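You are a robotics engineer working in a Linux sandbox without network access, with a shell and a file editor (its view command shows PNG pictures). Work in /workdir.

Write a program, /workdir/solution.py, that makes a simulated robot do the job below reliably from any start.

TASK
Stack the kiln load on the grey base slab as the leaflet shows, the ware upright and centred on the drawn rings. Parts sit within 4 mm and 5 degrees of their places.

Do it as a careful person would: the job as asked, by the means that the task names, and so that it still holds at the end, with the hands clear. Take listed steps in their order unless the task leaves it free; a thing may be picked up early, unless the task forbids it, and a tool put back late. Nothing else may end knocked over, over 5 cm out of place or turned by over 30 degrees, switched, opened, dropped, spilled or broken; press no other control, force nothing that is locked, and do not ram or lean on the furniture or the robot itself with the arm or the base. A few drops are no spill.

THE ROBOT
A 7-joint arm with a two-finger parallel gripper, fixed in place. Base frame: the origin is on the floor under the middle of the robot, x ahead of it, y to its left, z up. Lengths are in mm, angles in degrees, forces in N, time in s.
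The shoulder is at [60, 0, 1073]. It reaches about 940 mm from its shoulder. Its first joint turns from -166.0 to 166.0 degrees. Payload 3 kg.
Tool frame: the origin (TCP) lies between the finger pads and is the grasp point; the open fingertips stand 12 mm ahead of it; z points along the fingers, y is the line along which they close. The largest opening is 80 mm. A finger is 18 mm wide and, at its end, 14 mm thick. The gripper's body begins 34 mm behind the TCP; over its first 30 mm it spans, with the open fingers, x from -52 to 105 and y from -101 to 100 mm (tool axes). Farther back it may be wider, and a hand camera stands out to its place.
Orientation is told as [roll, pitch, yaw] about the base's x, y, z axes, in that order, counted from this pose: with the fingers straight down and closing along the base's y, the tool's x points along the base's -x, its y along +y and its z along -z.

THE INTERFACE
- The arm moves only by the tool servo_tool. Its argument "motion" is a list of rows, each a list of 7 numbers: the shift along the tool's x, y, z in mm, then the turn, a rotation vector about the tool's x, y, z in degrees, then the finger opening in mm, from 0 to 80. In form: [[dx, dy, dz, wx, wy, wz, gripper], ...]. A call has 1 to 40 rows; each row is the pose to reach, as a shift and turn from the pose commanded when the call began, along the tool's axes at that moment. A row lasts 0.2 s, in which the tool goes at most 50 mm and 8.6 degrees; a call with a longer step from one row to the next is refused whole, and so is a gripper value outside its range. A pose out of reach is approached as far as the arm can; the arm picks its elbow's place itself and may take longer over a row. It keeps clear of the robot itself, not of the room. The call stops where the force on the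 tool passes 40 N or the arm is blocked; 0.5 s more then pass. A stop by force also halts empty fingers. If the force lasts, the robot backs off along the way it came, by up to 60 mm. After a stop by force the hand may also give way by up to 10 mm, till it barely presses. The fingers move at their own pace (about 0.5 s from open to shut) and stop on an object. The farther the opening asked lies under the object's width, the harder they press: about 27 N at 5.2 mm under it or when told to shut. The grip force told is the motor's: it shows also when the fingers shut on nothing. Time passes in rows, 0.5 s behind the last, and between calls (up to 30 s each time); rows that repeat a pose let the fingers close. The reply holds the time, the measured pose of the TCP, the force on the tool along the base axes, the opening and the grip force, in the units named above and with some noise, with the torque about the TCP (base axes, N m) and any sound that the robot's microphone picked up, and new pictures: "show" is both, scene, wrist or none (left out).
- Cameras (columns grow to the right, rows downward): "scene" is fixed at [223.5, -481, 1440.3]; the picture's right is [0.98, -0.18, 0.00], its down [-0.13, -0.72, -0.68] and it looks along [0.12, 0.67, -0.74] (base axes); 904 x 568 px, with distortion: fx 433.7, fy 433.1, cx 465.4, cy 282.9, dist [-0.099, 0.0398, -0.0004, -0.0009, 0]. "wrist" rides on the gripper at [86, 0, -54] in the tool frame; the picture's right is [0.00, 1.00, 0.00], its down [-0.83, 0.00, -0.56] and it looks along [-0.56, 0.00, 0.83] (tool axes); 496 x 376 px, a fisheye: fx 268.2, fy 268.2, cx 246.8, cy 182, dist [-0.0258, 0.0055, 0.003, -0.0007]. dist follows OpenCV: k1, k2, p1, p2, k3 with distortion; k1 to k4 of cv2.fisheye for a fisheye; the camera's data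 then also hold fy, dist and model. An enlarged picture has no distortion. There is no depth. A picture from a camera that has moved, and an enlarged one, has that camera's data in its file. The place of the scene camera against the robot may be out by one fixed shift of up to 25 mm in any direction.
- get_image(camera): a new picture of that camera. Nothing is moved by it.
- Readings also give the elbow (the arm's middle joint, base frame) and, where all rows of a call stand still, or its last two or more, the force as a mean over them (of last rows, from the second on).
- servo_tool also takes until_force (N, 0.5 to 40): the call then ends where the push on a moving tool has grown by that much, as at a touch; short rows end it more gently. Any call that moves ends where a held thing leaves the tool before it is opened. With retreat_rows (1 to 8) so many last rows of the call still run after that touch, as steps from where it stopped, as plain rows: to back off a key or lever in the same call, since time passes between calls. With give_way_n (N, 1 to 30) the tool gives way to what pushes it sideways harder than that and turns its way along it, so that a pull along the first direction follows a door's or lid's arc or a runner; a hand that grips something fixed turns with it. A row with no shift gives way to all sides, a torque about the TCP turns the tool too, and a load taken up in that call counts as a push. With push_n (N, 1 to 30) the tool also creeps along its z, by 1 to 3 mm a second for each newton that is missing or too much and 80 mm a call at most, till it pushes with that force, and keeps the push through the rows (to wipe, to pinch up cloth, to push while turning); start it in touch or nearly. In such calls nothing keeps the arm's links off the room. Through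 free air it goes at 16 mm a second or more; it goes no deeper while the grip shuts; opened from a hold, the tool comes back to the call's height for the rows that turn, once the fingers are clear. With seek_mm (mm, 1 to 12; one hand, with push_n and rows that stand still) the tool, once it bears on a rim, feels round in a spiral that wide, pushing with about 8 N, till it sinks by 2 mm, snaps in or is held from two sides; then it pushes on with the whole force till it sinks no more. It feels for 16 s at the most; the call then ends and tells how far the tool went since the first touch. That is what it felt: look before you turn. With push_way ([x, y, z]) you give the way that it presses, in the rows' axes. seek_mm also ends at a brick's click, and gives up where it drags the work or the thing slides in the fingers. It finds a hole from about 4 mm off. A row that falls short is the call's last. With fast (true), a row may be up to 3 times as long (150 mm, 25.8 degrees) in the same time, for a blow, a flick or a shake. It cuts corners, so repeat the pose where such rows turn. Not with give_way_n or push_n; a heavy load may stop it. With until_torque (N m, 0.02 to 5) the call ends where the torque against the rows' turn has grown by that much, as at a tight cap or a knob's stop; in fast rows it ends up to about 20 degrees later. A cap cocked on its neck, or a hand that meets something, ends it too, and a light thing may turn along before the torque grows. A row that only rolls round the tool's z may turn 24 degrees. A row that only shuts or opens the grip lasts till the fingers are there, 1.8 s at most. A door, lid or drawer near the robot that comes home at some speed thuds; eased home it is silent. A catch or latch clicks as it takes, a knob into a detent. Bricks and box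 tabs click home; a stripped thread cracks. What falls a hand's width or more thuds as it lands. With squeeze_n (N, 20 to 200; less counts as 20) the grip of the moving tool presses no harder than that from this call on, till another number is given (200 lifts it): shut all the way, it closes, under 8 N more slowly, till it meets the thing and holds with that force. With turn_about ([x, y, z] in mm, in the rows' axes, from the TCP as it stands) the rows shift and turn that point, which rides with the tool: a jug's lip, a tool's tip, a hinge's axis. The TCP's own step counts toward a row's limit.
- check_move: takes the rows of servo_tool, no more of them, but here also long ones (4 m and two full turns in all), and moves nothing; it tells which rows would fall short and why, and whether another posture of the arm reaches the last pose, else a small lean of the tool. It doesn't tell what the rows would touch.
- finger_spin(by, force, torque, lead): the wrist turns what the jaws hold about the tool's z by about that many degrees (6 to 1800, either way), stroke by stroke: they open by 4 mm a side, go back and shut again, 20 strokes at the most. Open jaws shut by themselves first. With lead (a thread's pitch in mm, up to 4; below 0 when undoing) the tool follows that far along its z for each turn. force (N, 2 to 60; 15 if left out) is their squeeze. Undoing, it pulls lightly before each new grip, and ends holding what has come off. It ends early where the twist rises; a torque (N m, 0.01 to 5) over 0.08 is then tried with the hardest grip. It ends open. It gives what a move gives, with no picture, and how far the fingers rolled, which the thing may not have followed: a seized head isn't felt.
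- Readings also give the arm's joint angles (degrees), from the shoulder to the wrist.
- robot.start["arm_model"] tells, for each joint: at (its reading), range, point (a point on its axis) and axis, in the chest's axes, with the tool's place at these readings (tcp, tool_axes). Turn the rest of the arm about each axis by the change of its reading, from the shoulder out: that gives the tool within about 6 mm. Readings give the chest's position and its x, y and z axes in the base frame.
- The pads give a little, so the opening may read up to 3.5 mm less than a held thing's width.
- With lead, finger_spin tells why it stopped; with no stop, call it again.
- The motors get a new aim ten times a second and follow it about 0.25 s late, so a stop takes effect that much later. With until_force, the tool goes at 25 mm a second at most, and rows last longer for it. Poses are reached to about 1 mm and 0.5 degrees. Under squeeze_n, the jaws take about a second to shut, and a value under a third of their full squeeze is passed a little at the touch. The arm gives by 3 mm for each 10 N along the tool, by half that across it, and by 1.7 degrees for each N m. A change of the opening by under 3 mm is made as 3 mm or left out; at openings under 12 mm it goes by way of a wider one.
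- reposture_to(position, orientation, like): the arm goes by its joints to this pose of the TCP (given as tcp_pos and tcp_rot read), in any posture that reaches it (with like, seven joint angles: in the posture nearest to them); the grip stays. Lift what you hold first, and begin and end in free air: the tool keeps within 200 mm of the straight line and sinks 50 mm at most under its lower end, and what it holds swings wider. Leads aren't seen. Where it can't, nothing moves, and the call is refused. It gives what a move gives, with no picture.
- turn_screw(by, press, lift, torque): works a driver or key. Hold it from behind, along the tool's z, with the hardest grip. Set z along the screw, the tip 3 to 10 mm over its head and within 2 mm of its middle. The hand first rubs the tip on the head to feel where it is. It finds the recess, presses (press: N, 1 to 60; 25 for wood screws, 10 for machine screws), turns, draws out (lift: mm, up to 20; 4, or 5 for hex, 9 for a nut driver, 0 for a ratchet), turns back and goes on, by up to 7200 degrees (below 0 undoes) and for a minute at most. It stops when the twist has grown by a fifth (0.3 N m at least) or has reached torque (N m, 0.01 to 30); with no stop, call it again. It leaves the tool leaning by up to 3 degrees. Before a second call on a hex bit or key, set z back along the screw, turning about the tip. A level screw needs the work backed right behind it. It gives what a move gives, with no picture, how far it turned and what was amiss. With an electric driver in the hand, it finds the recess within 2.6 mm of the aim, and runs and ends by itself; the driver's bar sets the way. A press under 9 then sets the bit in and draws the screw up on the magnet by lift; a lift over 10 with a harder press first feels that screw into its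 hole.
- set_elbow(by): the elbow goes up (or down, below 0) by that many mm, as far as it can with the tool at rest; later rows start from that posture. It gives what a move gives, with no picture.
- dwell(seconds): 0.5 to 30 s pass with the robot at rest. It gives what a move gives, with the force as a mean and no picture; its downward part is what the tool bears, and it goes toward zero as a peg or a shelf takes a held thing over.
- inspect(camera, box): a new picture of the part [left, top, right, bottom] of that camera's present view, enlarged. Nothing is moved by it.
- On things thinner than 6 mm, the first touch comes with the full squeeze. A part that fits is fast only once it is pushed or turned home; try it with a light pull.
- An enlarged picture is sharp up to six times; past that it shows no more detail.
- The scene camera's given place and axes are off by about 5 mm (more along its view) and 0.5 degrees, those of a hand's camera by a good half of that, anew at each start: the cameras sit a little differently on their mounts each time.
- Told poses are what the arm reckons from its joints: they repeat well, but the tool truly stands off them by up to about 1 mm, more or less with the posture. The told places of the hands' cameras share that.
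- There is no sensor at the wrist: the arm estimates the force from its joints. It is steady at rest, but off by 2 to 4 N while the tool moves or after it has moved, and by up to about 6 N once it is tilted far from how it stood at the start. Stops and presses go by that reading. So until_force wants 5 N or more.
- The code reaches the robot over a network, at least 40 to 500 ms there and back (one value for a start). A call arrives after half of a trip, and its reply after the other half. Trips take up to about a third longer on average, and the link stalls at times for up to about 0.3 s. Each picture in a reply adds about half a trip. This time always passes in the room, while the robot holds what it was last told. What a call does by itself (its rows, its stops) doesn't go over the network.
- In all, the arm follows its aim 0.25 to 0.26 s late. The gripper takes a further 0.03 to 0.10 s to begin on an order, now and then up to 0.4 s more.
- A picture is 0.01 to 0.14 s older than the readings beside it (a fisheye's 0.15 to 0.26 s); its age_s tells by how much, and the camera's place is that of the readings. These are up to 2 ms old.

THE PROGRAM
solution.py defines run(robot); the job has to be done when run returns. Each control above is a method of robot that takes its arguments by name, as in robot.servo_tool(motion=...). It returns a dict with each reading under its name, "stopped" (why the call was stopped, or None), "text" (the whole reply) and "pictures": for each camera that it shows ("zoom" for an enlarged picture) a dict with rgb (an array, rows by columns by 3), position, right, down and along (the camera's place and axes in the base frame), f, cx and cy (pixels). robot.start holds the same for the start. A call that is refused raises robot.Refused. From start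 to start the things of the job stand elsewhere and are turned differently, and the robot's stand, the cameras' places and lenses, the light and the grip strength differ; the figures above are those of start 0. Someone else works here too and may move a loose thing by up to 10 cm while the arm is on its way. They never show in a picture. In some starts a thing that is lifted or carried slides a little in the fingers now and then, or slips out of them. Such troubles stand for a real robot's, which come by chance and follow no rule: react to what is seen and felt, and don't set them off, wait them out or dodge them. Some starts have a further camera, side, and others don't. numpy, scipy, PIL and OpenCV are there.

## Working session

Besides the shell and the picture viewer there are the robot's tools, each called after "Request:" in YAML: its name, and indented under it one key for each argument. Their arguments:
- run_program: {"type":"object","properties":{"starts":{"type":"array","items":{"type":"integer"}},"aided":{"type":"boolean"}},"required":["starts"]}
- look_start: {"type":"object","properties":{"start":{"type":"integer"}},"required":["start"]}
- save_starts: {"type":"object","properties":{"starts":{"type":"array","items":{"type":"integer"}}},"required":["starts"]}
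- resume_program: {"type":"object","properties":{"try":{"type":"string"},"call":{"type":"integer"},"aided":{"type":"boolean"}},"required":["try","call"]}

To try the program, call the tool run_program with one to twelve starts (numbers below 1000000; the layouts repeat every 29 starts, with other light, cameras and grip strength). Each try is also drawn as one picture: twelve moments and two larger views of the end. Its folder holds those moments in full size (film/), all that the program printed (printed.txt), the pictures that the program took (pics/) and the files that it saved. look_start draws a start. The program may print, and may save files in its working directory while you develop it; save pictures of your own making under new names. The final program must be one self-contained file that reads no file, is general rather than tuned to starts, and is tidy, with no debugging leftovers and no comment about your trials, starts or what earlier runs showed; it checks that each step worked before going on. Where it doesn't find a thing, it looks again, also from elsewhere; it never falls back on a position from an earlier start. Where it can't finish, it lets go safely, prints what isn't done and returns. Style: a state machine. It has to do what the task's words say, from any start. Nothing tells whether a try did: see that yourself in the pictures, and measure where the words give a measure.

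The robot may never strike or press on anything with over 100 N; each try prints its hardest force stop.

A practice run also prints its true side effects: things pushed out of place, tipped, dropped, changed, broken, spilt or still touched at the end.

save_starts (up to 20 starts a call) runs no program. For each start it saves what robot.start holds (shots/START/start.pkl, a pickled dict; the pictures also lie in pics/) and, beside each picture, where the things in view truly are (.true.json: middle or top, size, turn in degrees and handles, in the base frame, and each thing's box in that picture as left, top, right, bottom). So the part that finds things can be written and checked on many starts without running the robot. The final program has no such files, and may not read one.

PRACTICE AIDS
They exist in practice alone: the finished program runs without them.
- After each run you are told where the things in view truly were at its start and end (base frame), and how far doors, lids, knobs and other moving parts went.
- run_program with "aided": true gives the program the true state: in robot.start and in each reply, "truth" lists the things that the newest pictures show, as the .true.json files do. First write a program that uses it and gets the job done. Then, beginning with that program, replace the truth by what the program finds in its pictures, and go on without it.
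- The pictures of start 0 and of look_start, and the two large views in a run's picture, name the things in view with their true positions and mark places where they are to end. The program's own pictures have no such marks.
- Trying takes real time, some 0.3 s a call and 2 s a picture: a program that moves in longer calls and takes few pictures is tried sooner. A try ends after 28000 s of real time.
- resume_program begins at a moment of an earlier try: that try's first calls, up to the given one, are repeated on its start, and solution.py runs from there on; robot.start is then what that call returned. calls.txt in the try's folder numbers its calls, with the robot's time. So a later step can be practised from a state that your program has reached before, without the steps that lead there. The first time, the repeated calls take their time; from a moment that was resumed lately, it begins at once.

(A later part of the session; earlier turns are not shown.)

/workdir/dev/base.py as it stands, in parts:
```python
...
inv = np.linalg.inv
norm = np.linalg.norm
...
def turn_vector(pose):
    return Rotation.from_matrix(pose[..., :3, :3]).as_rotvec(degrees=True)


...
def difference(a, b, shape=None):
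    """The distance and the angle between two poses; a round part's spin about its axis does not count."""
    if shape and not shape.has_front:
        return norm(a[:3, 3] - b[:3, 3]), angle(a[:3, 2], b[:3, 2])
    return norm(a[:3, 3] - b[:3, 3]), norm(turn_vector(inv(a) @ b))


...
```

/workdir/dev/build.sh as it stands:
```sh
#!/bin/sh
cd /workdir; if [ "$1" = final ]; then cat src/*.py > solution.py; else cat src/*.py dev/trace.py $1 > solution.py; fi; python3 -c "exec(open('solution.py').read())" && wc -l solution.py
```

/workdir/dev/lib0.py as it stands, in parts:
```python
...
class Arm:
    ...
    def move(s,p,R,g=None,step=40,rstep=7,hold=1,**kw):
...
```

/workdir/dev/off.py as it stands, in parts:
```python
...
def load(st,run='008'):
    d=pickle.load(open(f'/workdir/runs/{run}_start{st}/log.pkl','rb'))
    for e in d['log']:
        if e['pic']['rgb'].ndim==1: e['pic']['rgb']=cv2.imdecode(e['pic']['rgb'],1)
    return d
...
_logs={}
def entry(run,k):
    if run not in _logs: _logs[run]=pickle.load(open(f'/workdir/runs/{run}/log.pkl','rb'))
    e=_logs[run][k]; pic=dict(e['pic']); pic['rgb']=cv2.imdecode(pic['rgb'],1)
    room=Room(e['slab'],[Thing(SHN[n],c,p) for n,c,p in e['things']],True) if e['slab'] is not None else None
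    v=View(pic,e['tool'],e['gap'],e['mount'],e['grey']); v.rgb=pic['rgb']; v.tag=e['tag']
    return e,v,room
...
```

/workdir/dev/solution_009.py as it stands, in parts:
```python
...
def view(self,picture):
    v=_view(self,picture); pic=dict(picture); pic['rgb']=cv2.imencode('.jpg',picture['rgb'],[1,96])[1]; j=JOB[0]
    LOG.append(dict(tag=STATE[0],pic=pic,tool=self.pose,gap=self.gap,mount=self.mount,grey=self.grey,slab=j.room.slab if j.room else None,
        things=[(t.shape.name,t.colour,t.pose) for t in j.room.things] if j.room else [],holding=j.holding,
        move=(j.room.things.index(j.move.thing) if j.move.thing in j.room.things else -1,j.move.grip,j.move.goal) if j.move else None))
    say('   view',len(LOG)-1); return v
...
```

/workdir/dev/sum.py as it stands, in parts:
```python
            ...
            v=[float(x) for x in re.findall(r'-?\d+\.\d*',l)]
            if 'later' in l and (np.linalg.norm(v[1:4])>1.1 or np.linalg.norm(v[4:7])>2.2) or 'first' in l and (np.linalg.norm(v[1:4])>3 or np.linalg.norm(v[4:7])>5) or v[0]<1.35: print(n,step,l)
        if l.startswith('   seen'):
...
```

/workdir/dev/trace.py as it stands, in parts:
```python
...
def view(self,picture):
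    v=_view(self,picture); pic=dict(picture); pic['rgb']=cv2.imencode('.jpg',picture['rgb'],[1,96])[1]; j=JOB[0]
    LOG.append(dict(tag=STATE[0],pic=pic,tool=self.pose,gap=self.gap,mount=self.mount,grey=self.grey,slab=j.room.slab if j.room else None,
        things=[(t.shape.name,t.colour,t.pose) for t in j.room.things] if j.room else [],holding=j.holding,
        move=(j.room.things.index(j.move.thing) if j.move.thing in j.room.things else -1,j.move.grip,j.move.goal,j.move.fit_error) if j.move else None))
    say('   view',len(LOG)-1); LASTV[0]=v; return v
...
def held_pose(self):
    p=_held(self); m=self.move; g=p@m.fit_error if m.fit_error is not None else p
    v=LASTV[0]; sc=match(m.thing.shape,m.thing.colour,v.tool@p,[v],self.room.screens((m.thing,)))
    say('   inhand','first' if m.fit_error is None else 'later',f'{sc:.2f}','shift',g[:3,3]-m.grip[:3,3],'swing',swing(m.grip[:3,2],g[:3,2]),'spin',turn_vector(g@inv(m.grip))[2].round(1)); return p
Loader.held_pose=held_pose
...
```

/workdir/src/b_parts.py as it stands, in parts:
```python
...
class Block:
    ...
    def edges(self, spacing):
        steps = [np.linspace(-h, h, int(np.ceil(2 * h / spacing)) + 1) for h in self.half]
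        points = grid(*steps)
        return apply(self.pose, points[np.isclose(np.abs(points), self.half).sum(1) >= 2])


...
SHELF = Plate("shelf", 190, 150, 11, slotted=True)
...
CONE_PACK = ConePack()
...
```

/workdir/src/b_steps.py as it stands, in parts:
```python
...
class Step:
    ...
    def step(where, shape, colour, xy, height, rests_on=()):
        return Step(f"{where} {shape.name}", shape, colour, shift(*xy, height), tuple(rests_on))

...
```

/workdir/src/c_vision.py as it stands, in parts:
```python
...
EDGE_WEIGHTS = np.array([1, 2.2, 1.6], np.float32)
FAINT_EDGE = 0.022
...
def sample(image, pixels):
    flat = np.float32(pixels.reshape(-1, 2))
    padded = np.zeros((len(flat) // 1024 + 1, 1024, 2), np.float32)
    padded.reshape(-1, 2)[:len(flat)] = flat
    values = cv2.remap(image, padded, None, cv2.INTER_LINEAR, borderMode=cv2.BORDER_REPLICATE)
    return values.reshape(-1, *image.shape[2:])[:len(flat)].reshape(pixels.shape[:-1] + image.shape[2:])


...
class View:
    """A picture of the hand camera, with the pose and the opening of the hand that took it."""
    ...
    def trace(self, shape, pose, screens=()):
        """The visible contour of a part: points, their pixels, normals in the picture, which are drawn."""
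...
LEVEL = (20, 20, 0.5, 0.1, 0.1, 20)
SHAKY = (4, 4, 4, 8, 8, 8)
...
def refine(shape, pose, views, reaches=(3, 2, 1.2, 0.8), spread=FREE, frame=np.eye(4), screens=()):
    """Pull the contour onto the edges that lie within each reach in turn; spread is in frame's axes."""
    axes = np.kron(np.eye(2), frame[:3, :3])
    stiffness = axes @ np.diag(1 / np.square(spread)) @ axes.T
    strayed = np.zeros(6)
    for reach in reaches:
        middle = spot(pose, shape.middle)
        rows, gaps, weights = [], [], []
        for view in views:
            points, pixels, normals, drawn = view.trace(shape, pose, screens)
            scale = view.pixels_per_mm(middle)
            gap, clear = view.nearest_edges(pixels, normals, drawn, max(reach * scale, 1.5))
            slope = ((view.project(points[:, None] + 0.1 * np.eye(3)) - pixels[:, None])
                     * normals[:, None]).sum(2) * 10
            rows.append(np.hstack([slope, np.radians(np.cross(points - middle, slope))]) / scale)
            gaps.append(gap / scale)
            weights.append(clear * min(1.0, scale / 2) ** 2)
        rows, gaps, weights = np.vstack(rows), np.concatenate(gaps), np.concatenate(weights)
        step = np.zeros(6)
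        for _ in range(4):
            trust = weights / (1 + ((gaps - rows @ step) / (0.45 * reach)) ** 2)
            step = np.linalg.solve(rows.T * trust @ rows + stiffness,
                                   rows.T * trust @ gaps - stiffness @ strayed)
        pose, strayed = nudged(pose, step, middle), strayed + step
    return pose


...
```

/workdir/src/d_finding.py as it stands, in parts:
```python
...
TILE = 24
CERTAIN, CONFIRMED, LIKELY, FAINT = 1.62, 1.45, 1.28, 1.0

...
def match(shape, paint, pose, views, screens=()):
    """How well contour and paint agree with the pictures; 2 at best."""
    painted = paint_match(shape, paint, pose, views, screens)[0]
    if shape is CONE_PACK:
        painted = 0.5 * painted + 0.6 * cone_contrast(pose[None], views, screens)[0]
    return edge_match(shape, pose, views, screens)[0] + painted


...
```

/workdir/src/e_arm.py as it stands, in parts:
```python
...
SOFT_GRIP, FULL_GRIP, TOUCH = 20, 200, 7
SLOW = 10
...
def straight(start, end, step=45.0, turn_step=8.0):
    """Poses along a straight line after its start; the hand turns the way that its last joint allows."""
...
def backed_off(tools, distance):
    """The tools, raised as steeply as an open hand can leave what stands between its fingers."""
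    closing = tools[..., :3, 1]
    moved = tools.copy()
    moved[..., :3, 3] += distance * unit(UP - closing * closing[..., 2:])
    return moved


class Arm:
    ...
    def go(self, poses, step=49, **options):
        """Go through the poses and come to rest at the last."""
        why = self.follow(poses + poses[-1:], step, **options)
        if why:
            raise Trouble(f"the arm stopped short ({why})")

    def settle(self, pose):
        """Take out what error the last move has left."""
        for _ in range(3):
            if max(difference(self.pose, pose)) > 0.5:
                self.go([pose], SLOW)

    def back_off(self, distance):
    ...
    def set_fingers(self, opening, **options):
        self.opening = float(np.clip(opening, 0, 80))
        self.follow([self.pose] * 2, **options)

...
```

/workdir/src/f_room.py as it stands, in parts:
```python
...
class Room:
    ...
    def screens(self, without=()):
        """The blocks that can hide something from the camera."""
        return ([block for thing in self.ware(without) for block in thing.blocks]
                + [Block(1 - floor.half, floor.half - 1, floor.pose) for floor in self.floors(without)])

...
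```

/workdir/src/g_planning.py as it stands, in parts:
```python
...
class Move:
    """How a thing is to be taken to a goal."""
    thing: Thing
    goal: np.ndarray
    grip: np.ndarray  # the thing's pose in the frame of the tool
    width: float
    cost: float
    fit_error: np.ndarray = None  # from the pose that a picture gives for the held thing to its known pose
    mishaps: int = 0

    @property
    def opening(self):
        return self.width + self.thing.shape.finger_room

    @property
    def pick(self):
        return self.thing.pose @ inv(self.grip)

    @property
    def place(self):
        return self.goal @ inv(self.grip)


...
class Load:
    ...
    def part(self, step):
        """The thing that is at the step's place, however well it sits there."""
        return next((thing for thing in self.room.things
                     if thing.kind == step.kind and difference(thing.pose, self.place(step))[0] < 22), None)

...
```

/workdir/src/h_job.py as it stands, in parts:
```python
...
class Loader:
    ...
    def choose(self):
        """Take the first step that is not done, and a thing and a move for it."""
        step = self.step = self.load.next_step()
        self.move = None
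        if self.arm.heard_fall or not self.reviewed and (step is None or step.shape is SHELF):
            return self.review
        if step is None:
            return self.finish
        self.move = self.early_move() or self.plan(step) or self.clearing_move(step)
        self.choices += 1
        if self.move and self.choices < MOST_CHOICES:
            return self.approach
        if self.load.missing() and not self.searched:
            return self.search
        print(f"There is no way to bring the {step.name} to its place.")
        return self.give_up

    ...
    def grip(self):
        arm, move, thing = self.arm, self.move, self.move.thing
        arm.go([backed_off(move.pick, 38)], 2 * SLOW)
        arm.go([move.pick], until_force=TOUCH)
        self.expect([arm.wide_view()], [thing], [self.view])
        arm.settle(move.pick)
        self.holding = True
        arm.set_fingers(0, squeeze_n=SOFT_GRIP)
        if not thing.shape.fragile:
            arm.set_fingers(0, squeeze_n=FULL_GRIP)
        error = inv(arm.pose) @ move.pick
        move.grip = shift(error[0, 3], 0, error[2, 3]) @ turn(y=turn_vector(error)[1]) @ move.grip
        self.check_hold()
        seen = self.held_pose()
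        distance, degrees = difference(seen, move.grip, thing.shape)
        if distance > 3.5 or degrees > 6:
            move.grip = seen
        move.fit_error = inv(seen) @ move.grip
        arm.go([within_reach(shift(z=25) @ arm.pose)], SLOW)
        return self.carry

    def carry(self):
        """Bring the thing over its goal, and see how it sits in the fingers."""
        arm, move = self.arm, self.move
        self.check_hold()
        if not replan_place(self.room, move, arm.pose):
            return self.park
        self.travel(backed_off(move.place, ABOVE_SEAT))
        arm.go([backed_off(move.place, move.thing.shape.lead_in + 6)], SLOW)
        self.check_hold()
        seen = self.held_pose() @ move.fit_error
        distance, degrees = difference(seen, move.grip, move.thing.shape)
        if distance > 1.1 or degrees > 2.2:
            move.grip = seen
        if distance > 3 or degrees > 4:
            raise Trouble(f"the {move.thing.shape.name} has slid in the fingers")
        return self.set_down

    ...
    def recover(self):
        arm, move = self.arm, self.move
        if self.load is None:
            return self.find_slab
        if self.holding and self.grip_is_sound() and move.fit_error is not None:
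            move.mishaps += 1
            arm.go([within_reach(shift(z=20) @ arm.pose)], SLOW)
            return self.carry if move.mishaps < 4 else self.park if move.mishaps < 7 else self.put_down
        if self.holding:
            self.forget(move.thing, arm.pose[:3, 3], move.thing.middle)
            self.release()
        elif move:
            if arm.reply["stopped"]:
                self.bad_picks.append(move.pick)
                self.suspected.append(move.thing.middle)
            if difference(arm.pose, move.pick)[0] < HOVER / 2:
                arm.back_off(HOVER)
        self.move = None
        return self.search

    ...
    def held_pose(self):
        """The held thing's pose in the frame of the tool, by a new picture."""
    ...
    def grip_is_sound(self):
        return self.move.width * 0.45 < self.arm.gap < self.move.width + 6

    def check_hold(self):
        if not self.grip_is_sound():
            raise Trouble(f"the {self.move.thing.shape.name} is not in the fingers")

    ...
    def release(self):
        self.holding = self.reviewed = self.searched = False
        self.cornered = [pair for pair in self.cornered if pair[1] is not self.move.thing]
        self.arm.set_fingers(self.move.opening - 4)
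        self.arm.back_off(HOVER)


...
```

View /workdir/pics/v.png

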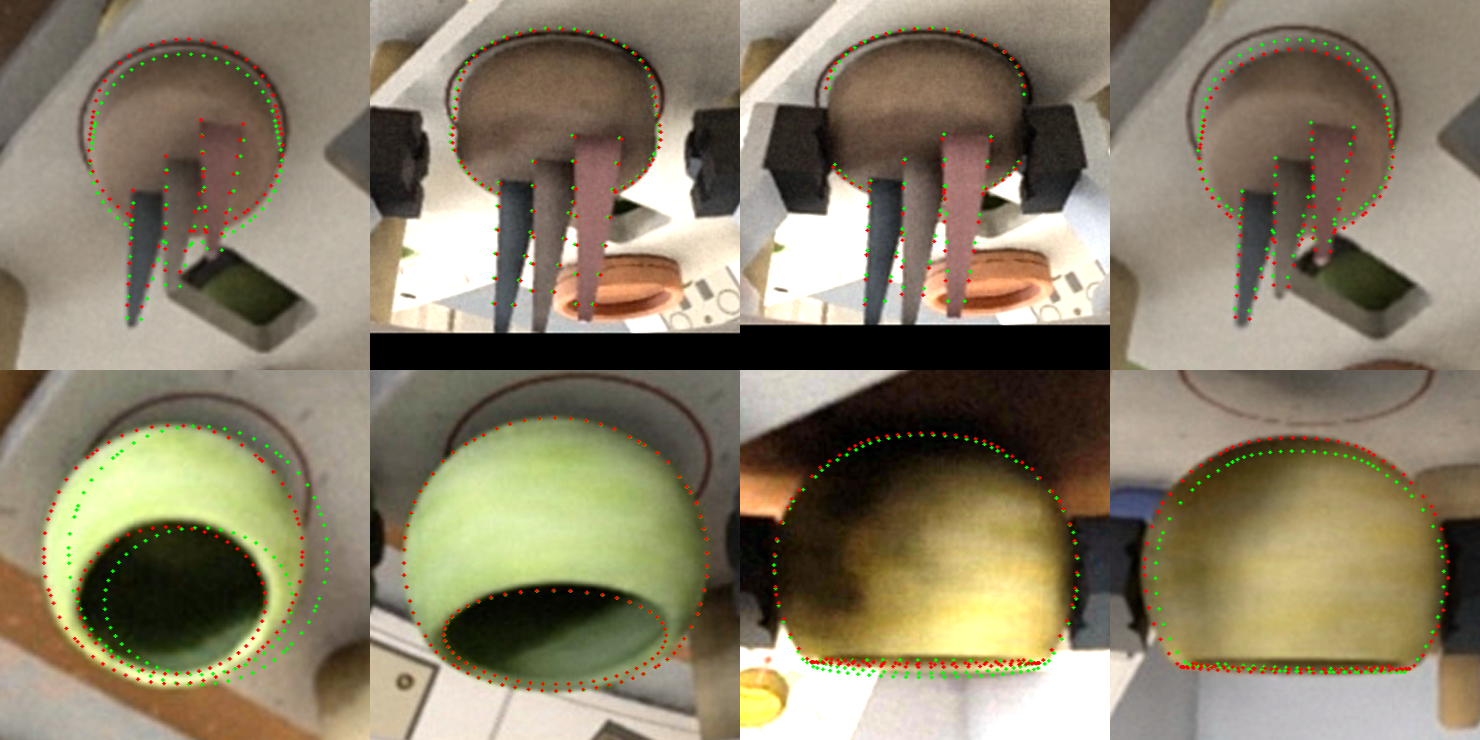

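```bash
cd /workdir; ls runs/019_start5; cat runs/019_start5/printed.txt | head; grep -n "view 3[2-7]$" -B12 -A6 runs/019_start1/trace.txt | sed -n 1,110p | cut -c1-190
```

```text
calls.txt
film
film.png
log.pkl
pics
printed.txt
solution.py
trace.txt
The kiln load is stacked.
178-   t165.4 [-285.7 -199.1   70. ] t0.5 h165 gap 61.4 gf 0.1 F [0.4, 2.0, 0.3] q [37, 42, 6, 93, -5, 46, -30]  []
179-   view 30
180-   seen potg=1.95(0.9/0)
181-GRIP green pot [162s cpu 34]
182-   t166.9 [-284.9 -197.7   37.1] t0.1 h165 gap 61.4 gf 0.0 F [1.0, 0.9, 0.8] q [37, 46, 6, 92, -6, 42, -30]  []
183-   t169.3 [-285.5 -198.5   -0.8] t0.2 h165 gap 61.4 gf 0.1 F [0.4, 1.6, 0.4] q [38, 50, 5, 91, -6, 39, -29]  []
184-   view 31
185-   seen potg=1.86(0.1/0)
186-   t170.6 [-285.6 -198.6   -0.7] t0.4 h165 gap 61.4 gf 0.2 F [-0.7, -0.8, 2.2] q [38, 50, 5, 91, -7, 40, -29]  []
187-   t171.6 [-284.6 -197.9   -0.6] t0.2 h165 gap 61.4 gf 0.1 F [0.0, -1.1, 0.5] q [38, 50, 5, 91, -6, 39, -29]  []
188-   t172.6 [-284.9 -199.2   -1.8] t0.2 h165 gap 61.4 gf 0.1 F [0.9, -1.6, 0.2] q [38, 50, 6, 91, -6, 39, -29]  []
189-   t174.0 [-284.9 -199.2   -1.9] t0.2 h165 gap 47.3 gf 19.1 F [0.4, -1.6, 0.3] q [38, 50, 6, 91, -6, 39, -29]  []
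190:   view 32
191-   inhand first 1.88 shift [-0.2 -0.8 -0.5] swing [ 0.7 -2.3 -0. ] spin 2.1
192-   t175.8 [-284.8 -198.9   23.3] t0.2 h165 gap 47.3 gf 19.2 F [0.0, 0.3, -0.6] q [37, 47, 6, 92, -6, 41, -29]  []
193-CARRY green pot [171s cpu 34]
194-   t180.3 [62.3 41.8 54.7] t0.1 h130 gap 47.3 gf 19.4 F [-0.1, 1.5, 0.3] q [11, 57, -4, 68, 4, 55, -33]  []
195-   t181.5 [63.1 42.7 38.8] t0.1 h130 gap 47.3 gf 19.1 F [0.3, 1.5, 1.0] q [11, 59, -3, 67, 4, 54, -33]  []
196:   view 33
197-   inhand later 1.84 shift [-0.5 -0.2  1. ] swing [ 0.5  1.2 -0. ] spin -1.8
198-SET_DOWN green pot [178s cpu 35]
199-   t183.0 [63.8 40.2 34.8] t1.7 h128 gap 47.3 gf 19.2 F [0.6, 1.0, -1.2] q [10, 58, -3, 69, 5, 52, -32]  []
200-   t184.0 [64.3 41.6 33.7] t1.3 h128 gap 47.3 gf 19.2 F [1.1, 1.3, -0.1] q [11, 59, -3, 68, 4, 52, -32]  []
201-   t185.0 [63.2 41.3 33.7] t1.3 h128 gap 47.3 gf 19.5 F [1.2, 1.5, 0.7] q [11, 59, -3, 68, 4, 52, -32]  []
202-   t187.4 [64.4 41.1 22.6] t1.6 h128 gap 47.3 gf 18.7 F [-0.9, 1.6, -1.1] q [10, 60, -3, 68, 5, 52, -32]  []
203-   t188.6 [64.4 41.1 22.6] t1.6 h128 gap 57.2 gf 0.1 F [-0.8, 1.6, -0.9] q [10, 60, -3, 68, 5, 52, -32]  []
204-   t191.0 [65.1 41.5 92.6] t1.6 h128 gap 57.2 gf 0.1 F [0.5, 2.5, 0.5] q [12, 53, -5, 70, 6, 57, -33]  []
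205-CHECK green pot [187s cpu 35]
206:   view 34
207-   seen potg=1.83(4.6/0) beakeb=1.95(1.3/0) bowly=1.81(1.2/0) shortb=1.71(1.1/0) shortb=1.83(0.7/0)
208-   placed green pot [-4.2 -1.9 -0. ] 4.6/0.0
209-CHOOSE green pot [188s cpu 35]
210-   plan pot [66.8 44.6 -0. ] t0.0 h-170 -> [63. 42.  0.] t0.0 h-170 cost 0.0 w48 lean 0
211-APPROACH green pot [188s cpu 35]
212-   t192.6 [67.  44.3 91.3] t0.2 h130 gap 61.2 gf 0.1 F [0.4, 1.7, 1.9] q [12, 54, -5, 67, 5, 59, -34]  []
213:   view 35
214-   seen potg=1.94(0.4/0) beakeb=1.96(1.0/0) bowly=1.82(1.9/0) shortb=1.74(1.5/0) shortb=1.83(0.9/0)
215-GRIP green pot [189s cpu 36]
216-   t194.2 [66.2 44.8 58.6] t0.3 h130 gap 61.2 gf 0.1 F [1.9, 0.0, 1.0] q [12, 57, -5, 67, 5, 56, -33]  []
217-   t196.5 [66.8 43.9 21. ] t0.2 h130 gap 61.2 gf 0.1 F [1.0, 1.4, 2.7] q [11, 61, -4, 65, 5, 54, -34]  []
218:   view 36
219-   seen potg=1.78(0.1/0)
220-   t198.3 [66.8 43.9 21.1] t0.2 h130 gap 47.3 gf 18.6 F [1.0, 1.4, 2.8] q [11, 61, -4, 65, 5, 54, -34]  []
221:   view 37
222-   inhand first 1.84 shift [-0.4 -0.7 -0.3] swing [ 0.7 -2.1  0. ] spin 2.3
223-   t200.1 [66.5 44.2 46.4] t0.2 h130 gap 47.3 gf 18.1 F [1.4, 0.9, 1.0] q [11, 59, -4, 66, 5, 55, -34]  []
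224-CARRY green pot [196s cpu 36]
225-   t201.1 [63.9 41.9 54.9] t0.2 h130 gap 47.3 gf 18.5 F [1.1, 1.5, 0.7] q [12, 57, -4, 67, 5, 56, -34]  []
226-   t202.3 [62.8 42.2 40.2] t0.3 h130 gap 47.3 gf 18.3 F [-0.1, 0.3, -0.6] q [12, 59, -4, 67, 4, 54, -33]  []
227-   view 38
```

```bash
cd /workdir; cat > dev/t2.py <<'EOF'
exec(open('/workdir/dev/off.py').read())
for run in ('019_start5','019_start0','019_start1'):
    entry(run,0)
    for k,e in enumerate(_logs[run]):
        if e['tag'] in('check','approach','grip') and not e['holding'] and e['move'] and e['things'][e['move'][0]][0]=='cone pack':
            e,v,room=entry(run,k); th=room.things[e['move'][0]]; sc=room.screens((th,))
            out=[]
            for reaches,spread in (((3,2,1.2,.8),LEVEL),((3,2,1.2,.8),(20,20,.05,.05,.05,20)),((2,1.2,.8),(20,20,.05,.05,.05,20)),((6,4,2.5,1.2,.8),SHAKY)):
                p=refine(th.shape,th.pose,[v],reaches,spread,screens=sc)
                d=inv(th.pose)@p
                out.append(f"{match(th.shape,th.colour,p,[v],sc):.2f} {d[:3,3].round(1)} {turn_vector(d).round(0)}")
            print(run,k,e['tag'],f"{match(th.shape,th.colour,th.pose,[v],sc):.2f}",*out,sep=' | ')
EOF
OMP_NUM_THREADS=1 python3 dev/t2.py
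```

```text
019_start5 | 72 | approach | 1.64 | 1.85 [ 1.2 -0.6 -0.1] [0. 0. 1.] | 1.85 [ 1.2 -0.6 -0. ] [0. 0. 1.] | 1.85 [ 1.2 -0.6 -0. ] [0. 0. 1.] | 1.85 [ 1.2 -0.4 -1.1] [-1.  2.  0.]
019_start5 | 73 | grip | 1.86 | 1.88 [-0.1  0.1 -0.1] [ 0.  0. -0.] | 1.88 [-0.1  0.1 -0. ] [0. 0. 0.] | 1.88 [-0.1  0.1 -0. ] [0. 0. 0.] | 1.89 [-0.2  0.3 -0.5] [-1.  1. -0.]
019_start5 | 76 | check | 1.61 | 1.57 [-2.7 -2.4  0.1] [0. 0. 1.] | 1.57 [-2.6 -2.3  0. ] [0. 0. 1.] | 1.63 [-1.4 -1.5  0. ] [-0. -0.  1.] | 1.67 [-3.9 -3.5  2.8] [-2.  2.  2.]
019_start5 | 77 | approach | 1.60 | 1.61 [-0.2 -0.3  0.1] [0. 0. 0.] | 1.61 [-0.1 -0.2  0. ] [0. 0. 0.] | 1.61 [-0.1 -0.2  0. ] [0. 0. 0.] | 1.70 [-1.6 -1.5  3.3] [-1.  2.  1.]
019_start5 | 78 | grip | 1.70 | 1.76 [-0.   0.5  0.1] [ 0.  0. -0.] | 1.75 [0.1 0.6 0. ] [ 0.  0. -0.] | 1.75 [0.1 0.6 0. ] [ 0.  0. -0.] | 1.74 [-1.1 -0.6  1.3] [-1.  1.  0.]
019_start5 | 81 | check | 1.53 | 1.70 [ 1.7  1.5 -0.1] [-0.  0. -1.] | 1.69 [ 1.6  1.5 -0. ] [-0. -0. -0.] | 1.50 [-0.5  0.1  0. ] [ 0.  0. -0.] | 1.65 [-5.3 -4.1  5.5] [-3.  4.  2.]
019_start0 | 80 | approach | 1.90 | 1.90 [ 0.3  0.1 -0. ] [0. 0. 1.] | 1.89 [0.3 0.1 0. ] [0. 0. 1.] | 1.90 [ 0.3  0.1 -0. ] [0. 0. 1.] | 1.92 [-0.3 -0.2  0.4] [-1.  2.  1.]
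019_start0 | 81 | grip | 1.74 | 1.76 [ 0.5  0.5 -0. ] [0. 0. 0.] | 1.76 [ 0.5  0.5 -0. ] [0. 0. 0.] | 1.76 [ 0.5  0.5 -0. ] [0. 0. 0.] | 1.76 [-0.3  0.3 -0.2] [ 1. -1.  1.]
019_start0 | 85 | check | 1.73 | 1.83 [-1.   0.  -0.2] [-0.  0.  1.] | 1.83 [-1.1 -0.  -0. ] [-0.  0.  1.] | 1.83 [-1.1  0.  -0. ] [0. 0. 1.] | 1.85 [-0.8 -0.  -1.9] [-1.  1.  1.]
019_start1 | 80 | approach | 1.79 | 1.91 [-0.7  0.3 -0.3] [-0.  0.  1.] | 1.91 [-0.7  0.3 -0.4] [-0.  0.  1.] | 1.92 [-0.7  0.3 -0.4] [-0.  0.  1.] | 1.90 [-0.4  0.3 -0.3] [ 1. -2. -2.]
019_start1 | 81 | grip | 1.65 | 1.82 [ 0.6 -0.4  0.2] [-0.  0.  0.] | 1.81 [ 0.7 -0.4  0.4] [-0.  0.  0.] | 1.81 [ 0.7 -0.4  0.4] [-0.  0.  0.] | 1.82 [ 0.5 -0.5 -0.1] [ 0. -0.  0.]
019_start1 | 84 | check | 1.57 | 1.62 [ 0.2  0.7 -0.2] [-0. -0.  2.] | 1.62 [ 0.3  0.7 -0. ] [-0. -0.  2.] | 1.62 [ 0.3  0.7 -0. ] [-0. -0.  2.] | 1.51 [3.6 0.8 3.8] [-0. -5.  2.]
```

```bash
cd /workdir; cat > dev/t3.py <<'EOF'
exec(open('/workdir/dev/off.py').read())
import collections
def make(mode):
    def nearest_edges(self, pixels, normals, drawn, reach):
        steps = np.arange(-np.ceil(reach) - 2.5-2, np.ceil(reach) + 2.6+2, 0.5)
        cut = sample(self.colours, pixels[:, None] + steps[:, None] * normals[:, None]) * EDGE_WEIGHTS
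        wide=norm(cut[:,12:-2]-cut[:,2:-12],axis=2)/2 if len(cut) else None
        if mode=='close' and len(cut):
            c2=cut.copy(); c2[...,0]=ndimage.grey_closing(cut[...,0],size=(1,9)); c2[...,1]=ndimage.grey_opening(cut[...,1],size=(1,9))
        else: c2=cut
        cut=cut[:,4:-4]; c2=c2[:,4:-4]; steps=steps[4:-4]
        edge = norm(c2[:, 6:-2] - c2[:, 2:-6], axis=2) / 2
        if mode=='min' and len(cut): edge=np.minimum(edge,wide[:,1:-1])
        if mode=='geo' and len(cut): edge=np.sqrt(edge*np.minimum(edge,wide[:,1:-1]))
        ridge = (cut[:, :-8] + cut[:, 8:] - 2 * cut[:, 4:-4]) @ [0.25, -0.15, 0]
        strength = np.where(drawn[:, None], np.maximum(ridge, 0), edge)
        steps = steps[4:-4]
        before, here, after = strength[:, :-2], strength[:, 1:-1], strength[:, 2:]
        merit = np.sqrt(here) * (here >= before) * (here > after) * np.exp(-0.5 * (steps[1:-1] / reach) ** 2)
        best = np.arange(len(pixels)), merit.argmax(1)
        before, here, after = before[best], here[best], after[best]
        fine = 0.25 * (before - after) / np.minimum(before - 2 * here + after, -1e-6)
        clear = (merit[best] > 0) * here ** 2 / (here ** 2 + FAINT_EDGE ** 2)
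        return steps[1:-1][best[1]] + np.clip(fine, -0.25, 0.25), clear
    return nearest_edges
res=collections.defaultdict(list)
for run in ('019_start5','019_start0','019_start1'):
    entry(run,0)
    for k,e in enumerate(_logs[run]):
        if e['tag'] in('check',) and not e['holding'] and e['move']:
            e,v,room=entry(run,k); th=room.things[e['move'][0]]; sc=room.screens((th,))
            out=[]
            for mode in ('plain','min','geo','close'):
                View.nearest_edges=make(mode)
                p=refine(th.shape,th.pose,[v],(3,2,1.2,.8),LEVEL,screens=sc)
                d=inv(th.pose)@p; out.append(f"{d[:2,3].round(1)}"); res[mode].append(norm(d[:2,3]))
            print(run,k,th.shape.name,*out,sep=' | ')
print({m:np.mean(r).round(2) for m,r in res.items()})
EOF
OMP_NUM_THREADS=1 python3 dev/t3.py
```

```text
019_start5 | 14 | short prop | [ 0.4 -0.4] | [ 0.4 -0.4] | [ 0.4 -0.4] | [ 0.2 -0.4]
019_start5 | 19 | short prop | [0.8 0.2] | [0.8 0.2] | [0.8 0.2] | [0.7 0.2]
019_start5 | 24 | short prop | [0.2 0.5] | [0.2 0.5] | [0.2 0.5] | [0.2 0.5]
019_start5 | 29 | pot | [1.3 0.2] | [1.3 0.2] | [1.3 0.2] | [1.2 0.3]
019_start5 | 34 | pot | [ 0.7 -0.1] | [ 0.7 -0.1] | [ 0.7 -0.1] | [ 0.6 -0. ]
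019_start5 | 39 | pot | [-1.  -0.9] | [-1.  -0.9] | [-1.  -0.9] | [-1.3 -0.8]
019_start5 | 46 | shelf | [0.  0.6] | [0.  0.6] | [0.  0.6] | [0.  0.7]
019_start5 | 51 | tall prop | [-0.2  0.2] | [-0.2  0.2] | [-0.2  0.2] | [-0.3  0.3]
019_start5 | 56 | tall prop | [-0.2 -0.2] | [-0.2 -0.2] | [-0.2 -0.2] | [-0.4 -0.2]
019_start5 | 61 | tall prop | [0.2 0.8] | [0.2 0.8] | [0.2 0.8] | [0.2 0.9]
019_start5 | 66 | saucer | [-0.  -0.6] | [-0.  -0.6] | [-0.  -0.6] | [-0.1 -0.5]
019_start5 | 71 | saucer | [-0.5 -0.1] | [-0.4 -0.1] | [-0.4 -0.1] | [-0.4 -0.3]
019_start5 | 76 | cone pack | [-2.7 -2.4] | [-2.6 -2.4] | [-2.7 -2.4] | [-0.2 -0.6]
019_start5 | 81 | cone pack | [1.7 1.5] | [1.7 1.6] | [1.7 1.6] | [1.6 1.6]
019_start5 | 86 | beaker | [0.8 1. ] | [0.8 1. ] | [0.8 1. ] | [0.7 1.1]
019_start5 | 91 | beaker | [0.4 0.4] | [0.4 0.4] | [0.4 0.4] | [0.6 0.4]
019_start5 | 98 | shelf | [0.2 0. ] | [0.2 0. ] | [0.2 0. ] | [0.2 0. ]
019_start5 | 103 | bowl | [-1.3 -0.3] | [-1.3 -0.3] | [-1.4 -0.4] | [-1.4 -0.4]
019_start0 | 15 | short prop | [ 0.5 -0.2] | [ 0.5 -0.2] | [ 0.5 -0.2] | [ 0.5 -0.1]
019_start0 | 20 | short prop | [ 0.6 -0.1] | [ 0.6 -0.1] | [ 0.6 -0.1] | [ 0.6 -0.1]
019_start0 | 27 | short prop | [-0.5 -2.3] | [-0.5 -2.3] | [-0.5 -2.3] | [-0.5 -2.2]
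019_start0 | 32 | short prop | [-0.7  0.3] | [-0.7  0.3] | [-0.7  0.3] | [-0.7  0.3]
019_start0 | 37 | pot | [ 0.1 -0.1] | [ 0.1 -0.1] | [ 0.1 -0.1] | [ 0. -0.]
019_start0 | 42 | pot | [-0.2  0.7] | [-0.2  0.7] | [-0.2  0.7] | [-0.1  0.8]
019_start0 | 47 | pot | [-0.8 -0.1] | [-0.8 -0.1] | [-0.8 -0.1] | [-1.  0.]
019_start0 | 54 | shelf | [-0.3 -0.3] | [-0.3 -0.3] | [-0.3 -0.3] | [-0.3 -0.3]
019_start0 | 59 | tall prop | [ 0.5 -0. ] | [ 0.5 -0. ] | [ 0.5 -0. ] | [0.5 0. ]
019_start0 | 64 | tall prop | [ 0.4 -0.4] | [ 0.4 -0.4] | [ 0.4 -0.4] | [ 0.3 -0.5]
019_start0 | 69 | tall prop | [-0.3  0.4] | [-0.3  0.4] | [-0.3  0.4] | [-0.3  0.4]
019_start0 | 74 | saucer | [0.1 0. ] | [0. 0.] | [0. 0.] | [-0.1  0. ]
019_start0 | 79 | saucer | [-1.6 -0. ] | [-1.6 -0. ] | [-1.6 -0. ] | [-1.7 -0. ]
019_start0 | 85 | cone pack | [-1.  0.] | [-1.  0.] | [-1.  0.] | [-1.1 -0. ]
019_start0 | 90 | beaker | [ 1. -1.] | [ 1. -1.] | [ 1. -1.] | [ 1. -1.]
019_start0 | 95 | beaker | [ 0.5 -0. ] | [ 0.5 -0. ] | [ 0.5 -0. ] | [0.5 0.1]
019_start0 | 102 | shelf | [-0.1  0.2] | [-0.1  0.2] | [-0.1  0.2] | [-0.1  0.2]
019_start0 | 107 | bowl | [-0.8 -0. ] | [-0.8 -0. ] | [-0.8 -0. ] | [-0.9 -0.2]
019_start1 | 14 | short prop | [ 0.7 -0.5] | [ 0.7 -0.5] | [ 0.7 -0.5] | [ 0.7 -0.4]
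019_start1 | 19 | short prop | [1.3 0.3] | [1.3 0.3] | [1.3 0.3] | [1.4 0.5]
019_start1 | 24 | short prop | [1.  1.3] | [1.  1.3] | [1.  1.3] | [1.  1.5]
019_start1 | 29 | pot | [-0.   0.3] | [-0.   0.3] | [-0.   0.3] | [-0.1  0.3]
019_start1 | 34 | pot | [-0.7  0.3] | [-0.7  0.2] | [-0.7  0.3] | [-0.8  0.5]
019_start1 | 39 | pot | [-0.1 -1.8] | [-0.1 -1.8] | [-0.1 -1.8] | [-0.1 -1.9]
019_start1 | 45 | pot | [0.5 0.4] | [0.5 0.4] | [0.5 0.4] | [0.5 0.4]
019_start1 | 52 | shelf | [ 0.9 -0.5] | [ 0.9 -0.5] | [ 0.9 -0.4] | [ 0.9 -0.4]
019_start1 | 57 | tall prop | [0.2 0.3] | [0.2 0.3] | [0.2 0.3] | [0.2 0.4]
019_start1 | 62 | tall prop | [ 0.9 -1. ] | [ 0.9 -1. ] | [ 0.9 -1. ] | [ 1. -1.]
019_start1 | 67 | tall prop | [0.3 0.1] | [0.3 0.1] | [0.3 0.1] | [ 0.5 -0.1]
019_start1 | 73 | saucer | [-0.1 -0.9] | [-0.1 -0.9] | [-0.1 -0.9] | [ 0.1 -0.8]
019_start1 | 79 | saucer | [ 0.3 -0.6] | [ 0.3 -0.6] | [ 0.3 -0.6] | [ 0.4 -0.7]
019_start1 | 84 | cone pack | [0.2 0.7] | [0.2 0.6] | [0.2 0.6] | [0.4 0.8]
019_start1 | 89 | beaker | [-0.6  0.9] | [-0.6  0.9] | [-0.6  0.9] | [-0.6  1. ]
019_start1 | 94 | beaker | [ 0.2 -0.3] | [ 0.2 -0.3] | [ 0.2 -0.3] | [ 0.3 -0.4]
019_start1 | 101 | shelf | [ 0.9 -0.4] | [ 0.9 -0.4] | [ 0.9 -0.4] | [ 0.9 -0.4]
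019_start1 | 106 | bowl | [-0.1  0.4] | [-0.1  0.4] | [-0.1  0.4] | [0.  0.4]
{'plain': np.float64(0.86), 'min': np.float64(0.86), 'geo': np.float64(0.86), 'close': np.float64(0.85)}
```

```bash
cd /workdir; for r in 019_start5 019_start0; do grep -E "^GRIP|inhand|placed" runs/$r/trace.txt | sed -E 's/\[[0-9]+s cpu.*//; s/   inhand//; s/shift//; s/swing//; s/spin.*//; s/   placed [a-z]+ [a-z ]+/ =>/' | tr -d '\n' | sed 's/GRIP/\n/g' | tr -s ' '; echo; done
```

```text
 back short prop first 1.72 [-0.1 0.3 0.2] [-0.6 1.7 0. ] later 1.72 [ 0.1 -0.1 -0.2] [ 0.1 -0.2 -0. ] =>[ 0.4 -0.4 -0. ] 0.6/0.0
 left short prop first 1.77 [-0.2 0.2 0.3] [-0.6 1.6 -0. ] later 1.76 [ 0.1 -0.1 -0.1] [ 0.1 -0.2 0. ] =>[ 0.7 0.2 -0. ] 0.8/0.0
 right short prop first 1.72 [-0.1 0.1 0.1] [-0.6 1. 0. ] later 1.71 [-0.3 -0.1 0.5] [ 0.2 0.8 -0. ] =>[0.2 0.5 0. ] 0.5/0.0
 blue pot first 1.84 [ 0.3 -0.2 -0.6] [-0.5 -0.6 0. ] later 1.82 [-0.3 -0. -0. ] [-0.1 -0.2 0. ] =>[ 1.3 0.2 -0. ] 1.3/0.0
 green pot first 1.91 [-0.2 -0.2 -0.3] [-0.8 -1.2 0. ] later 1.85 [-0.3 -0.1 0.2] [ 0.2 -0. -0. ] =>[ 0.7 -0. 0. ] 0.7/0.0
 yellow pot first 1.70 [ 0.2 -0.4 -0.1] [ 0.3 -0.9 0. ] later 1.83 [-0.7 0.3 1.2] [-0.4 1.5 -0. ] =>[-0.9 -0.9 0. ] 1.3/0.0
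 lower shelf first 1.79 [-0.1 -0.2 -0.1] [ 0.2 0.1 -0. ] later 1.76 [-0. 0. -0.] [-0.1 0. 0. ] =>[0. 0.6 0.1] 0.6/0.0
 back tall prop first 1.75 [-0.1 0.1 0.3] [-0.4 0.5 0. ] later 1.74 [-0.5 -0.1 0.7] [ 0.1 0.7 -0. ] =>[-0.1 0.2 0.1] 0.2/0.0
 left tall prop first 1.68 [-0.1 0.1 0.6] [-0.3 1.3 -0. ] later 1.71 [ 0.3 -0.2 -0.2] [0.2 0.1 0. ] =>[-0.3 -0.2 0.1] 0.4/0.0
 right tall prop first 1.79 [0.1 0.1 0.5] [-0.3 1.2 0. ] later 1.72 [-0.4 -0. 0.3] [ 0.1 0.2 -0. ] =>[0.2 0.7 0.1] 1.2/0.0
 left saucer first 1.70 [-0.3 -0.3 0. ] [ 0.3 -0.4 0. ] later 1.77 [-0.3 0.1 0.8] [-0.3 1.2 -0. ] =>[-0.2 -0.6 0.1] 0.6/0.0
 right saucer first 1.65 [-0.4 -0.2 -1. ] [-0. -2.7 -0. ] later 1.60 [-0. 0.1 -0.2] [-0.1 -0.3 -0. ] =>[-0.4 -0. 0.1] 0.4/0.0
 front cone pack first 1.89 [ 1. -0.2 -0.5] [-0.1 1.8 -0. ] later 1.83 [-1.1 0.1 0.8] [-0. -0.8 -0. ] =>[-2.5 -2.3 0.1] 3.4/1.6
 front cone pack first 1.80 [-3.4 -0.1 0.7] [-0. 1.2 -0. ] later 1.80 [ 0.5 -0. -0.5] [-0.1 -0.2 -0. ] =>[1.7 1.6 0.1] 2.4/0.6
 green beaker first 1.83 [-0.1 -0.2 -0.5] [-0. 0.1 0. ] later 1.81 [ 0.2 -0. 0.1] [ 0. 0.3 -0. ] =>[0.8 1. 0.2] 1.3/0.0
 blue beaker first 1.85 [ 0.3 -0.1 -0.4] [-0.2 0.2 -0. ] later 1.82 [ 0. -0. 0.2] [0.1 0.2 0. ] =>[0.3 0.3 0.1] 0.5/0.0
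 upper shelf first 1.77 [ 0.2 -0.2 0.2] [-0.1 0.1 -0. ] later 1.69 [-0. 0. -0.1] [-0. -0.1 -0. ] =>[ 0.2 0. -0.2] 0.2/0.2
 yellow bowl first 1.73 [ 0.6 0.9 -1.1] [-2.9 -0.8 -1.7] later 1.65 [ 0.4 0.2 -0.6] [-1.1 -0.1 -0.6] =>[-1.2 -0.2 -0.2] 1.3/0.0

 back short prop first 1.78 [ 0.1 -0.1 0.3] [0.4 1.5 0. ] later 1.77 [-0.5 -0. 0.4] [0. 0.3 0. ] =>[ 0.5 -0.2 0. ] 0.5/0.0
 left short prop first 1.74 [ 0.3 0.2 -0.1] [ 0.1 -0.3 -0. ] later 1.73 [ 0.2 0. -0.1] [-0. 0. 0.] 
 right short prop first 1.80 [-0.5 0.3 0.3] [-0. 0. 0.2] later 1.76 [ 0.4 -0.1 0.1] [ 0. -0.2 -0.5] =>[-2.5 -1.9 -0.5] 203.3/90.5
 right short prop first 1.92 [2. 0.4 0.8] [-0.1 0.3 0.2] later 1.85 [-0.2 -0.2 -0.1] [ 0.2 1.7 -0.3] =>[-0.7 0.3 -0. ] 0.8/0.0
 blue pot first 1.93 [ 0.6 0.1 -0.3] [ 0.9 -0.2 0. ] later 1.89 [-0.1 0.1 -0.3] [-0.1 -0.6 -0. ] =>[0.1 0.1 0. ] 0.1/0.0
 green pot first 1.92 [ 1.1 0.4 -0.9] [-0.3 1.4 0. ] later 1.87 [-0.6 -0.1 0.7] [ 0. 0.5 -0. ] =>[-0.2 0.7 -0. ] 0.7/0.0
 yellow pot first 1.89 [-0.3 0.1 -0.4] [ 0.6 -0.2 -0. ] later 1.81 [ 0.1 -0.1 0.4] [-0.1 0.7 0. ] =>[-0.7 -0.1 -0. ] 0.7/0.0
 lower shelf first 1.77 [-0.1 0.2 -0.1] [ 0.2 0.1 -0. ] later 1.74 [-0. 0. 0.] [-0. 0. 0.] =>[-0.3 -0.3 0.3] 0.6/0.0
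 back tall prop first 1.69 [ 0.2 0. -0.2] [ 0.1 0. -0. ] later 1.74 [-0.5 0.1 1.2] [-0.1 1.7 0. ] =>[0.5 0. 0.3] 0.6/0.0
 left tall prop first 1.74 [ 0.1 -0.1 0. ] [0.2 0.7 0. ] later 1.76 [-0.2 0.1 0.5] [-0.1 0.6 -0. ] =>[ 0.4 -0.4 0.3] 0.7/0.0
 right tall prop first 1.74 [-0.8 0.2 -0.1] [0.1 0.3 0. ] later 1.68 [-0.1 -0. -0.5] [-0.1 -0.9 -0. ] =>[-0.3 0.4 0.3] 0.6/0.0
 left saucer first 1.81 [0.1 0.1 0.4] [0.2 1.1 0. ] later 1.80 [-0.2 0. 0. ] [ 0. -0.3 0. ] =>[-0. 0. 0.3] 0.3/0.0
 right saucer first 1.79 [ 0.3 0. -0.9] [ 0.3 -0.8 -0. ] later 1.70 [-0.9 0.1 1.1] [-0.7 0.4 0.1] =>[-1.5 -0. 0.3] 1.6/0.0
 front cone pack first 1.73 [ 0.6 0.2 -0.7] [-0.3 0.9 0.1] later 1.82 [-1.4 -0. 4.1] [-0.4 -1.6 0.1] later 1.83 [-0.6 0.1 0.5] [-0.1 -0.2 0. ] =>[-0.9 0. 0.3] 1.0/1.2
 green beaker first 1.88 [-0.1 0. -0.2] [ 0.2 0.7 -0. ] later 1.84 [-0.1 0. 0.1] [-0.1 0. 0. ] =>[ 0.9 -1. 0. ] 1.3/0.0
 blue beaker first 1.88 [ 0.1 -0. -0.1] [ 0.1 0.8 -0. ] later 1.83 [ 0. -0.1 -0.2] [ 0.2 -0.2 -0. ] =>[ 0.4 0. -0.1] 0.6/0.0
 upper shelf first 1.81 [-0.1 0.3 0.1] [ 0.1 0.1 -0. ] later 1.74 [-0. 0. -0.] [ 0. -0. -0.] =>[-0.1 0.2 0. ] 0.3/0.2
 yellow bowl first 1.82 [ 0.5 -0.2 0.2] [0.7 0.8 0.3] later 1.77 [ 0.5 0.1 -1.2] [-0.8 -0.1 -0.3] =>[-0.5 -0.2 0. ] 0.5/0.0
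```

```bash
cd /workdir; python3 - <<'EOF'
import re
def sub(f,a,b,n=1):
    s=open(f).read(); assert s.count(a)>=1,(f,a); open(f,'w').write(s.replace(a,b) if n==0 else s.replace(a,b,n))
sub('src/c_vision.py','''    def nearest_edges(self, pixels, normals, drawn, reach):
        """How far along each normal an edge or a drawn line lies, and how clear it is (0 to 1)."""
        steps = np.arange(-np.ceil(reach) - 2.5, np.ceil(reach) + 2.6, 0.5)
        cut = sample(self.colours, pixels[:, None] + steps[:, None] * normals[:, None]) * EDGE_WEIGHTS
        edge = norm(cut[:, 6:-2] - cut[:, 2:-6], axis=2) / 2
        ridge = (cut[:, :-8] + cut[:, 8:] - 2 * cut[:, 4:-4]) @ [0.25, -0.15, 0]
''','''    def nearest_edges(self, pixels, normals, drawn, reach, line_width=0):
        """How far along each normal an edge or a drawn line lies, and how clear it is (0 to 1).

        Dark red lines up to line_width pixels wide do not count as edges."""
        steps = np.arange(-np.ceil(reach) - 4.5, np.ceil(reach) + 4.6, 0.5)
        cut = sample(self.colours, pixels[:, None] + steps[:, None] * normals[:, None]) * EDGE_WEIGHTS
        blank = ndimage.grey_closing(cut * [1, -1, 1], size=(1, int(2 * line_width) | 1, 1))[:, 4:-4]
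        cut, steps = cut[:, 4:-4], steps[4:-4]
        edge = norm(blank[:, 6:-2] - blank[:, 2:-6], axis=2) / 2
        ridge = (cut[:, :-8] + cut[:, 8:] - 2 * cut[:, 4:-4]) @ [0.25, -0.15, 0]
''')
sub('src/c_vision.py','''            gap, clear = view.nearest_edges(pixels, normals, drawn, max(reach * scale, 1.5))''',
'''            line_width = min(2.4 * scale, 5.5) if shape is CONE_PACK else 0
            gap, clear = view.nearest_edges(pixels, normals, drawn, max(reach * scale, 1.5), line_width)''')
sub('src/d_finding.py','1.62, 1.45, 1.28, 1.0','1.62, 1.45, 1.28, 0.9')
sub('src/e_arm.py','''        """Take out what error the last move has left."""
        for _ in range(3):
            if max(difference(self.pose, pose)) > 0.5:
                self.go([pose], SLOW)
''','''        """Go to a pose close by, and take out most of the error that is left."""
        for _ in range(3):
            error = max(difference(self.pose, pose))
            if error > 0.7:
                self.go([pose if error > 2 else straight(self.pose, pose, error / 2.5, error / 2.5)[1]], SLOW)
''')
sub('src/g_planning.py','''    fit_error: np.ndarray = None  # from the pose that a picture gives for the held thing to its known pose
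''','')
sub('src/h_job.py','''        seen = self.held_pose()
        distance, degrees = difference(seen, move.grip, thing.shape)
        if distance > 3.5 or degrees > 6:
            move.grip = seen
        move.fit_error = inv(seen) @ move.grip
''','')
sub('src/h_job.py','''        arm.go([backed_off(move.place, move.thing.shape.lead_in + 6)], SLOW)
        self.check_hold()
        seen = self.held_pose() @ move.fit_error
        distance, degrees = difference(seen, move.grip, move.thing.shape)
        if distance > 1.1 or degrees > 2.2:
            move.grip = seen
        if distance > 3 or degrees > 4:''','''        arm.go([backed_off(move.place, move.thing.shape.lead_in + 6)], until_force=TOUCH)
        self.check_hold()
        seen = self.held_pose()
        distance, degrees = difference(seen, move.grip, move.thing.shape)
        if distance > 1.3 or degrees > 3:
            move.grip = seen
        if distance > 3.2 or degrees > 5:''')
sub('src/h_job.py','''        if self.holding and self.grip_is_sound() and move.fit_error is not None:''','''        if self.holding and self.grip_is_sound():''')
sub('src/h_job.py','''        self.arm.set_fingers(self.move.opening - 4)
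''','''        if self.grip_is_sound():
            self.arm.set_fingers(max(self.arm.gap + 3.1, self.move.width + 2))  # the jaws hem it in while it drops
        self.arm.set_fingers(self.move.opening - 4)
''')
sub('src/h_job.py','''        if self.arm.heard_fall or not self.reviewed and (step is None or step.shape is SHELF):''',
'''        if self.arm.heard_fall or not self.reviewed and (step is None or step.shape is SHELF or self.load.part(step)):''')
sub('dev/trace.py','''move=(j.room.things.index(j.move.thing) if j.move.thing in j.room.things else -1,j.move.grip,j.move.goal,j.move.fit_error)''','''move=(j.room.things.index(j.move.thing) if j.move.thing in j.room.things else -1,j.move.grip,j.move.goal)''')
sub('dev/trace.py','''g=p@m.fit_error if m.fit_error is not None else p''','g=p')
sub('dev/trace.py',"""'first' if m.fit_error is None else 'later'""","'later'")
sub('dev/sum.py','>1.1 or','>2 or'); sub('dev/sum.py','>2.2) or','>4) or')
EOF
OMP_NUM_THREADS=1 python3 dev/t2.py | cut -c1-120; grep -n "gap" runs/019_start5/trace.txt | grep -E "gf (2[5-9]|[3-9][0-9])" | awk '{print $7,$8,$9,$10,$11,$12}' | grep -o "gap [0-9.]* gf [0-9]*" | sort | uniq -c | sort -rn | head -8
```

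```text
019_start5 | 72 | approach | 1.64 | 1.85 [ 1.2 -0.5 -0.1] [0. 0. 1.] | 1.85 [ 1.2 -0.6 -0. ] [0. 0. 1.] | 1.85 [ 1.2 -0.
019_start5 | 73 | grip | 1.86 | 1.88 [-0.   0.2 -0.1] [ 0.  0. -0.] | 1.88 [-0.1  0.2 -0. ] [ 0.  0. -0.] | 1.88 [-0.1  
019_start5 | 76 | check | 1.61 | 1.66 [-0.2 -0.6 -0.1] [-0. -0.  0.] | 1.66 [-0.2 -0.7 -0. ] [-0. -0.  0.] | 1.66 [-0.2 
019_start5 | 77 | approach | 1.60 | 1.61 [-0.3 -0.4  0.1] [-0. -0.  1.] | 1.61 [-0.2 -0.4  0. ] [-0. -0.  1.] | 1.61 [-0
019_start5 | 78 | grip | 1.70 | 1.74 [-0.2  0.3  0.1] [0. 0. 0.] | 1.73 [-0.2  0.4  0. ] [0. 0. 0.] | 1.73 [-0.1  0.4  0
019_start5 | 81 | check | 1.53 | 1.70 [ 1.6  1.6 -0.1] [-0.  0. -1.] | 1.70 [ 1.5  1.5 -0. ] [-0.  0. -1.] | 1.70 [ 1.5 
019_start0 | 80 | approach | 1.90 | 1.90 [ 0.3  0.2 -0. ] [-0.  0.  0.] | 1.90 [ 0.3  0.2 -0. ] [-0.  0.  0.] | 1.90 [ 0
019_start0 | 81 | grip | 1.74 | 1.75 [ 0.4  0.5 -0. ] [0. 0. 0.] | 1.75 [ 0.4  0.5 -0. ] [0. 0. 0.] | 1.75 [ 0.4  0.5 -0
019_start0 | 85 | check | 1.73 | 1.84 [-1.1 -0.  -0.2] [-0. -0.  1.] | 1.83 [-1.2 -0.  -0. ] [-0. -0.  1.] | 1.83 [-1.2 
019_start1 | 80 | approach | 1.79 | 1.92 [-0.9  0.2 -0.5] [-0.  0.  1.] | 1.92 [-0.9  0.2 -0.5] [-0.  0.  1.] | 1.92 [-0
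019_start1 | 81 | grip | 1.65 | 1.82 [ 0.4 -0.6 -0.1] [-0.  0.  0.] | 1.82 [ 0.5 -0.5  0.2] [-0.  0.  0.] | 1.82 [ 0.5 -
019_start1 | 84 | check | 1.57 | 1.63 [ 0.5  0.7 -0.2] [0. 0. 1.] | 1.63 [ 0.5  0.8 -0. ] [0. 0. 1.] | 1.63 [ 0.5  0.8 -
     18 gap 24.0 gf 31
     12 gap 24.2 gf 31
     11 gap 34.0 gf 31
      6 gap 24.5 gf 31
      4 gap 34.0 gf 32
      4 gap 24.0 gf 30
      1 gap 24.2 gf 32
```

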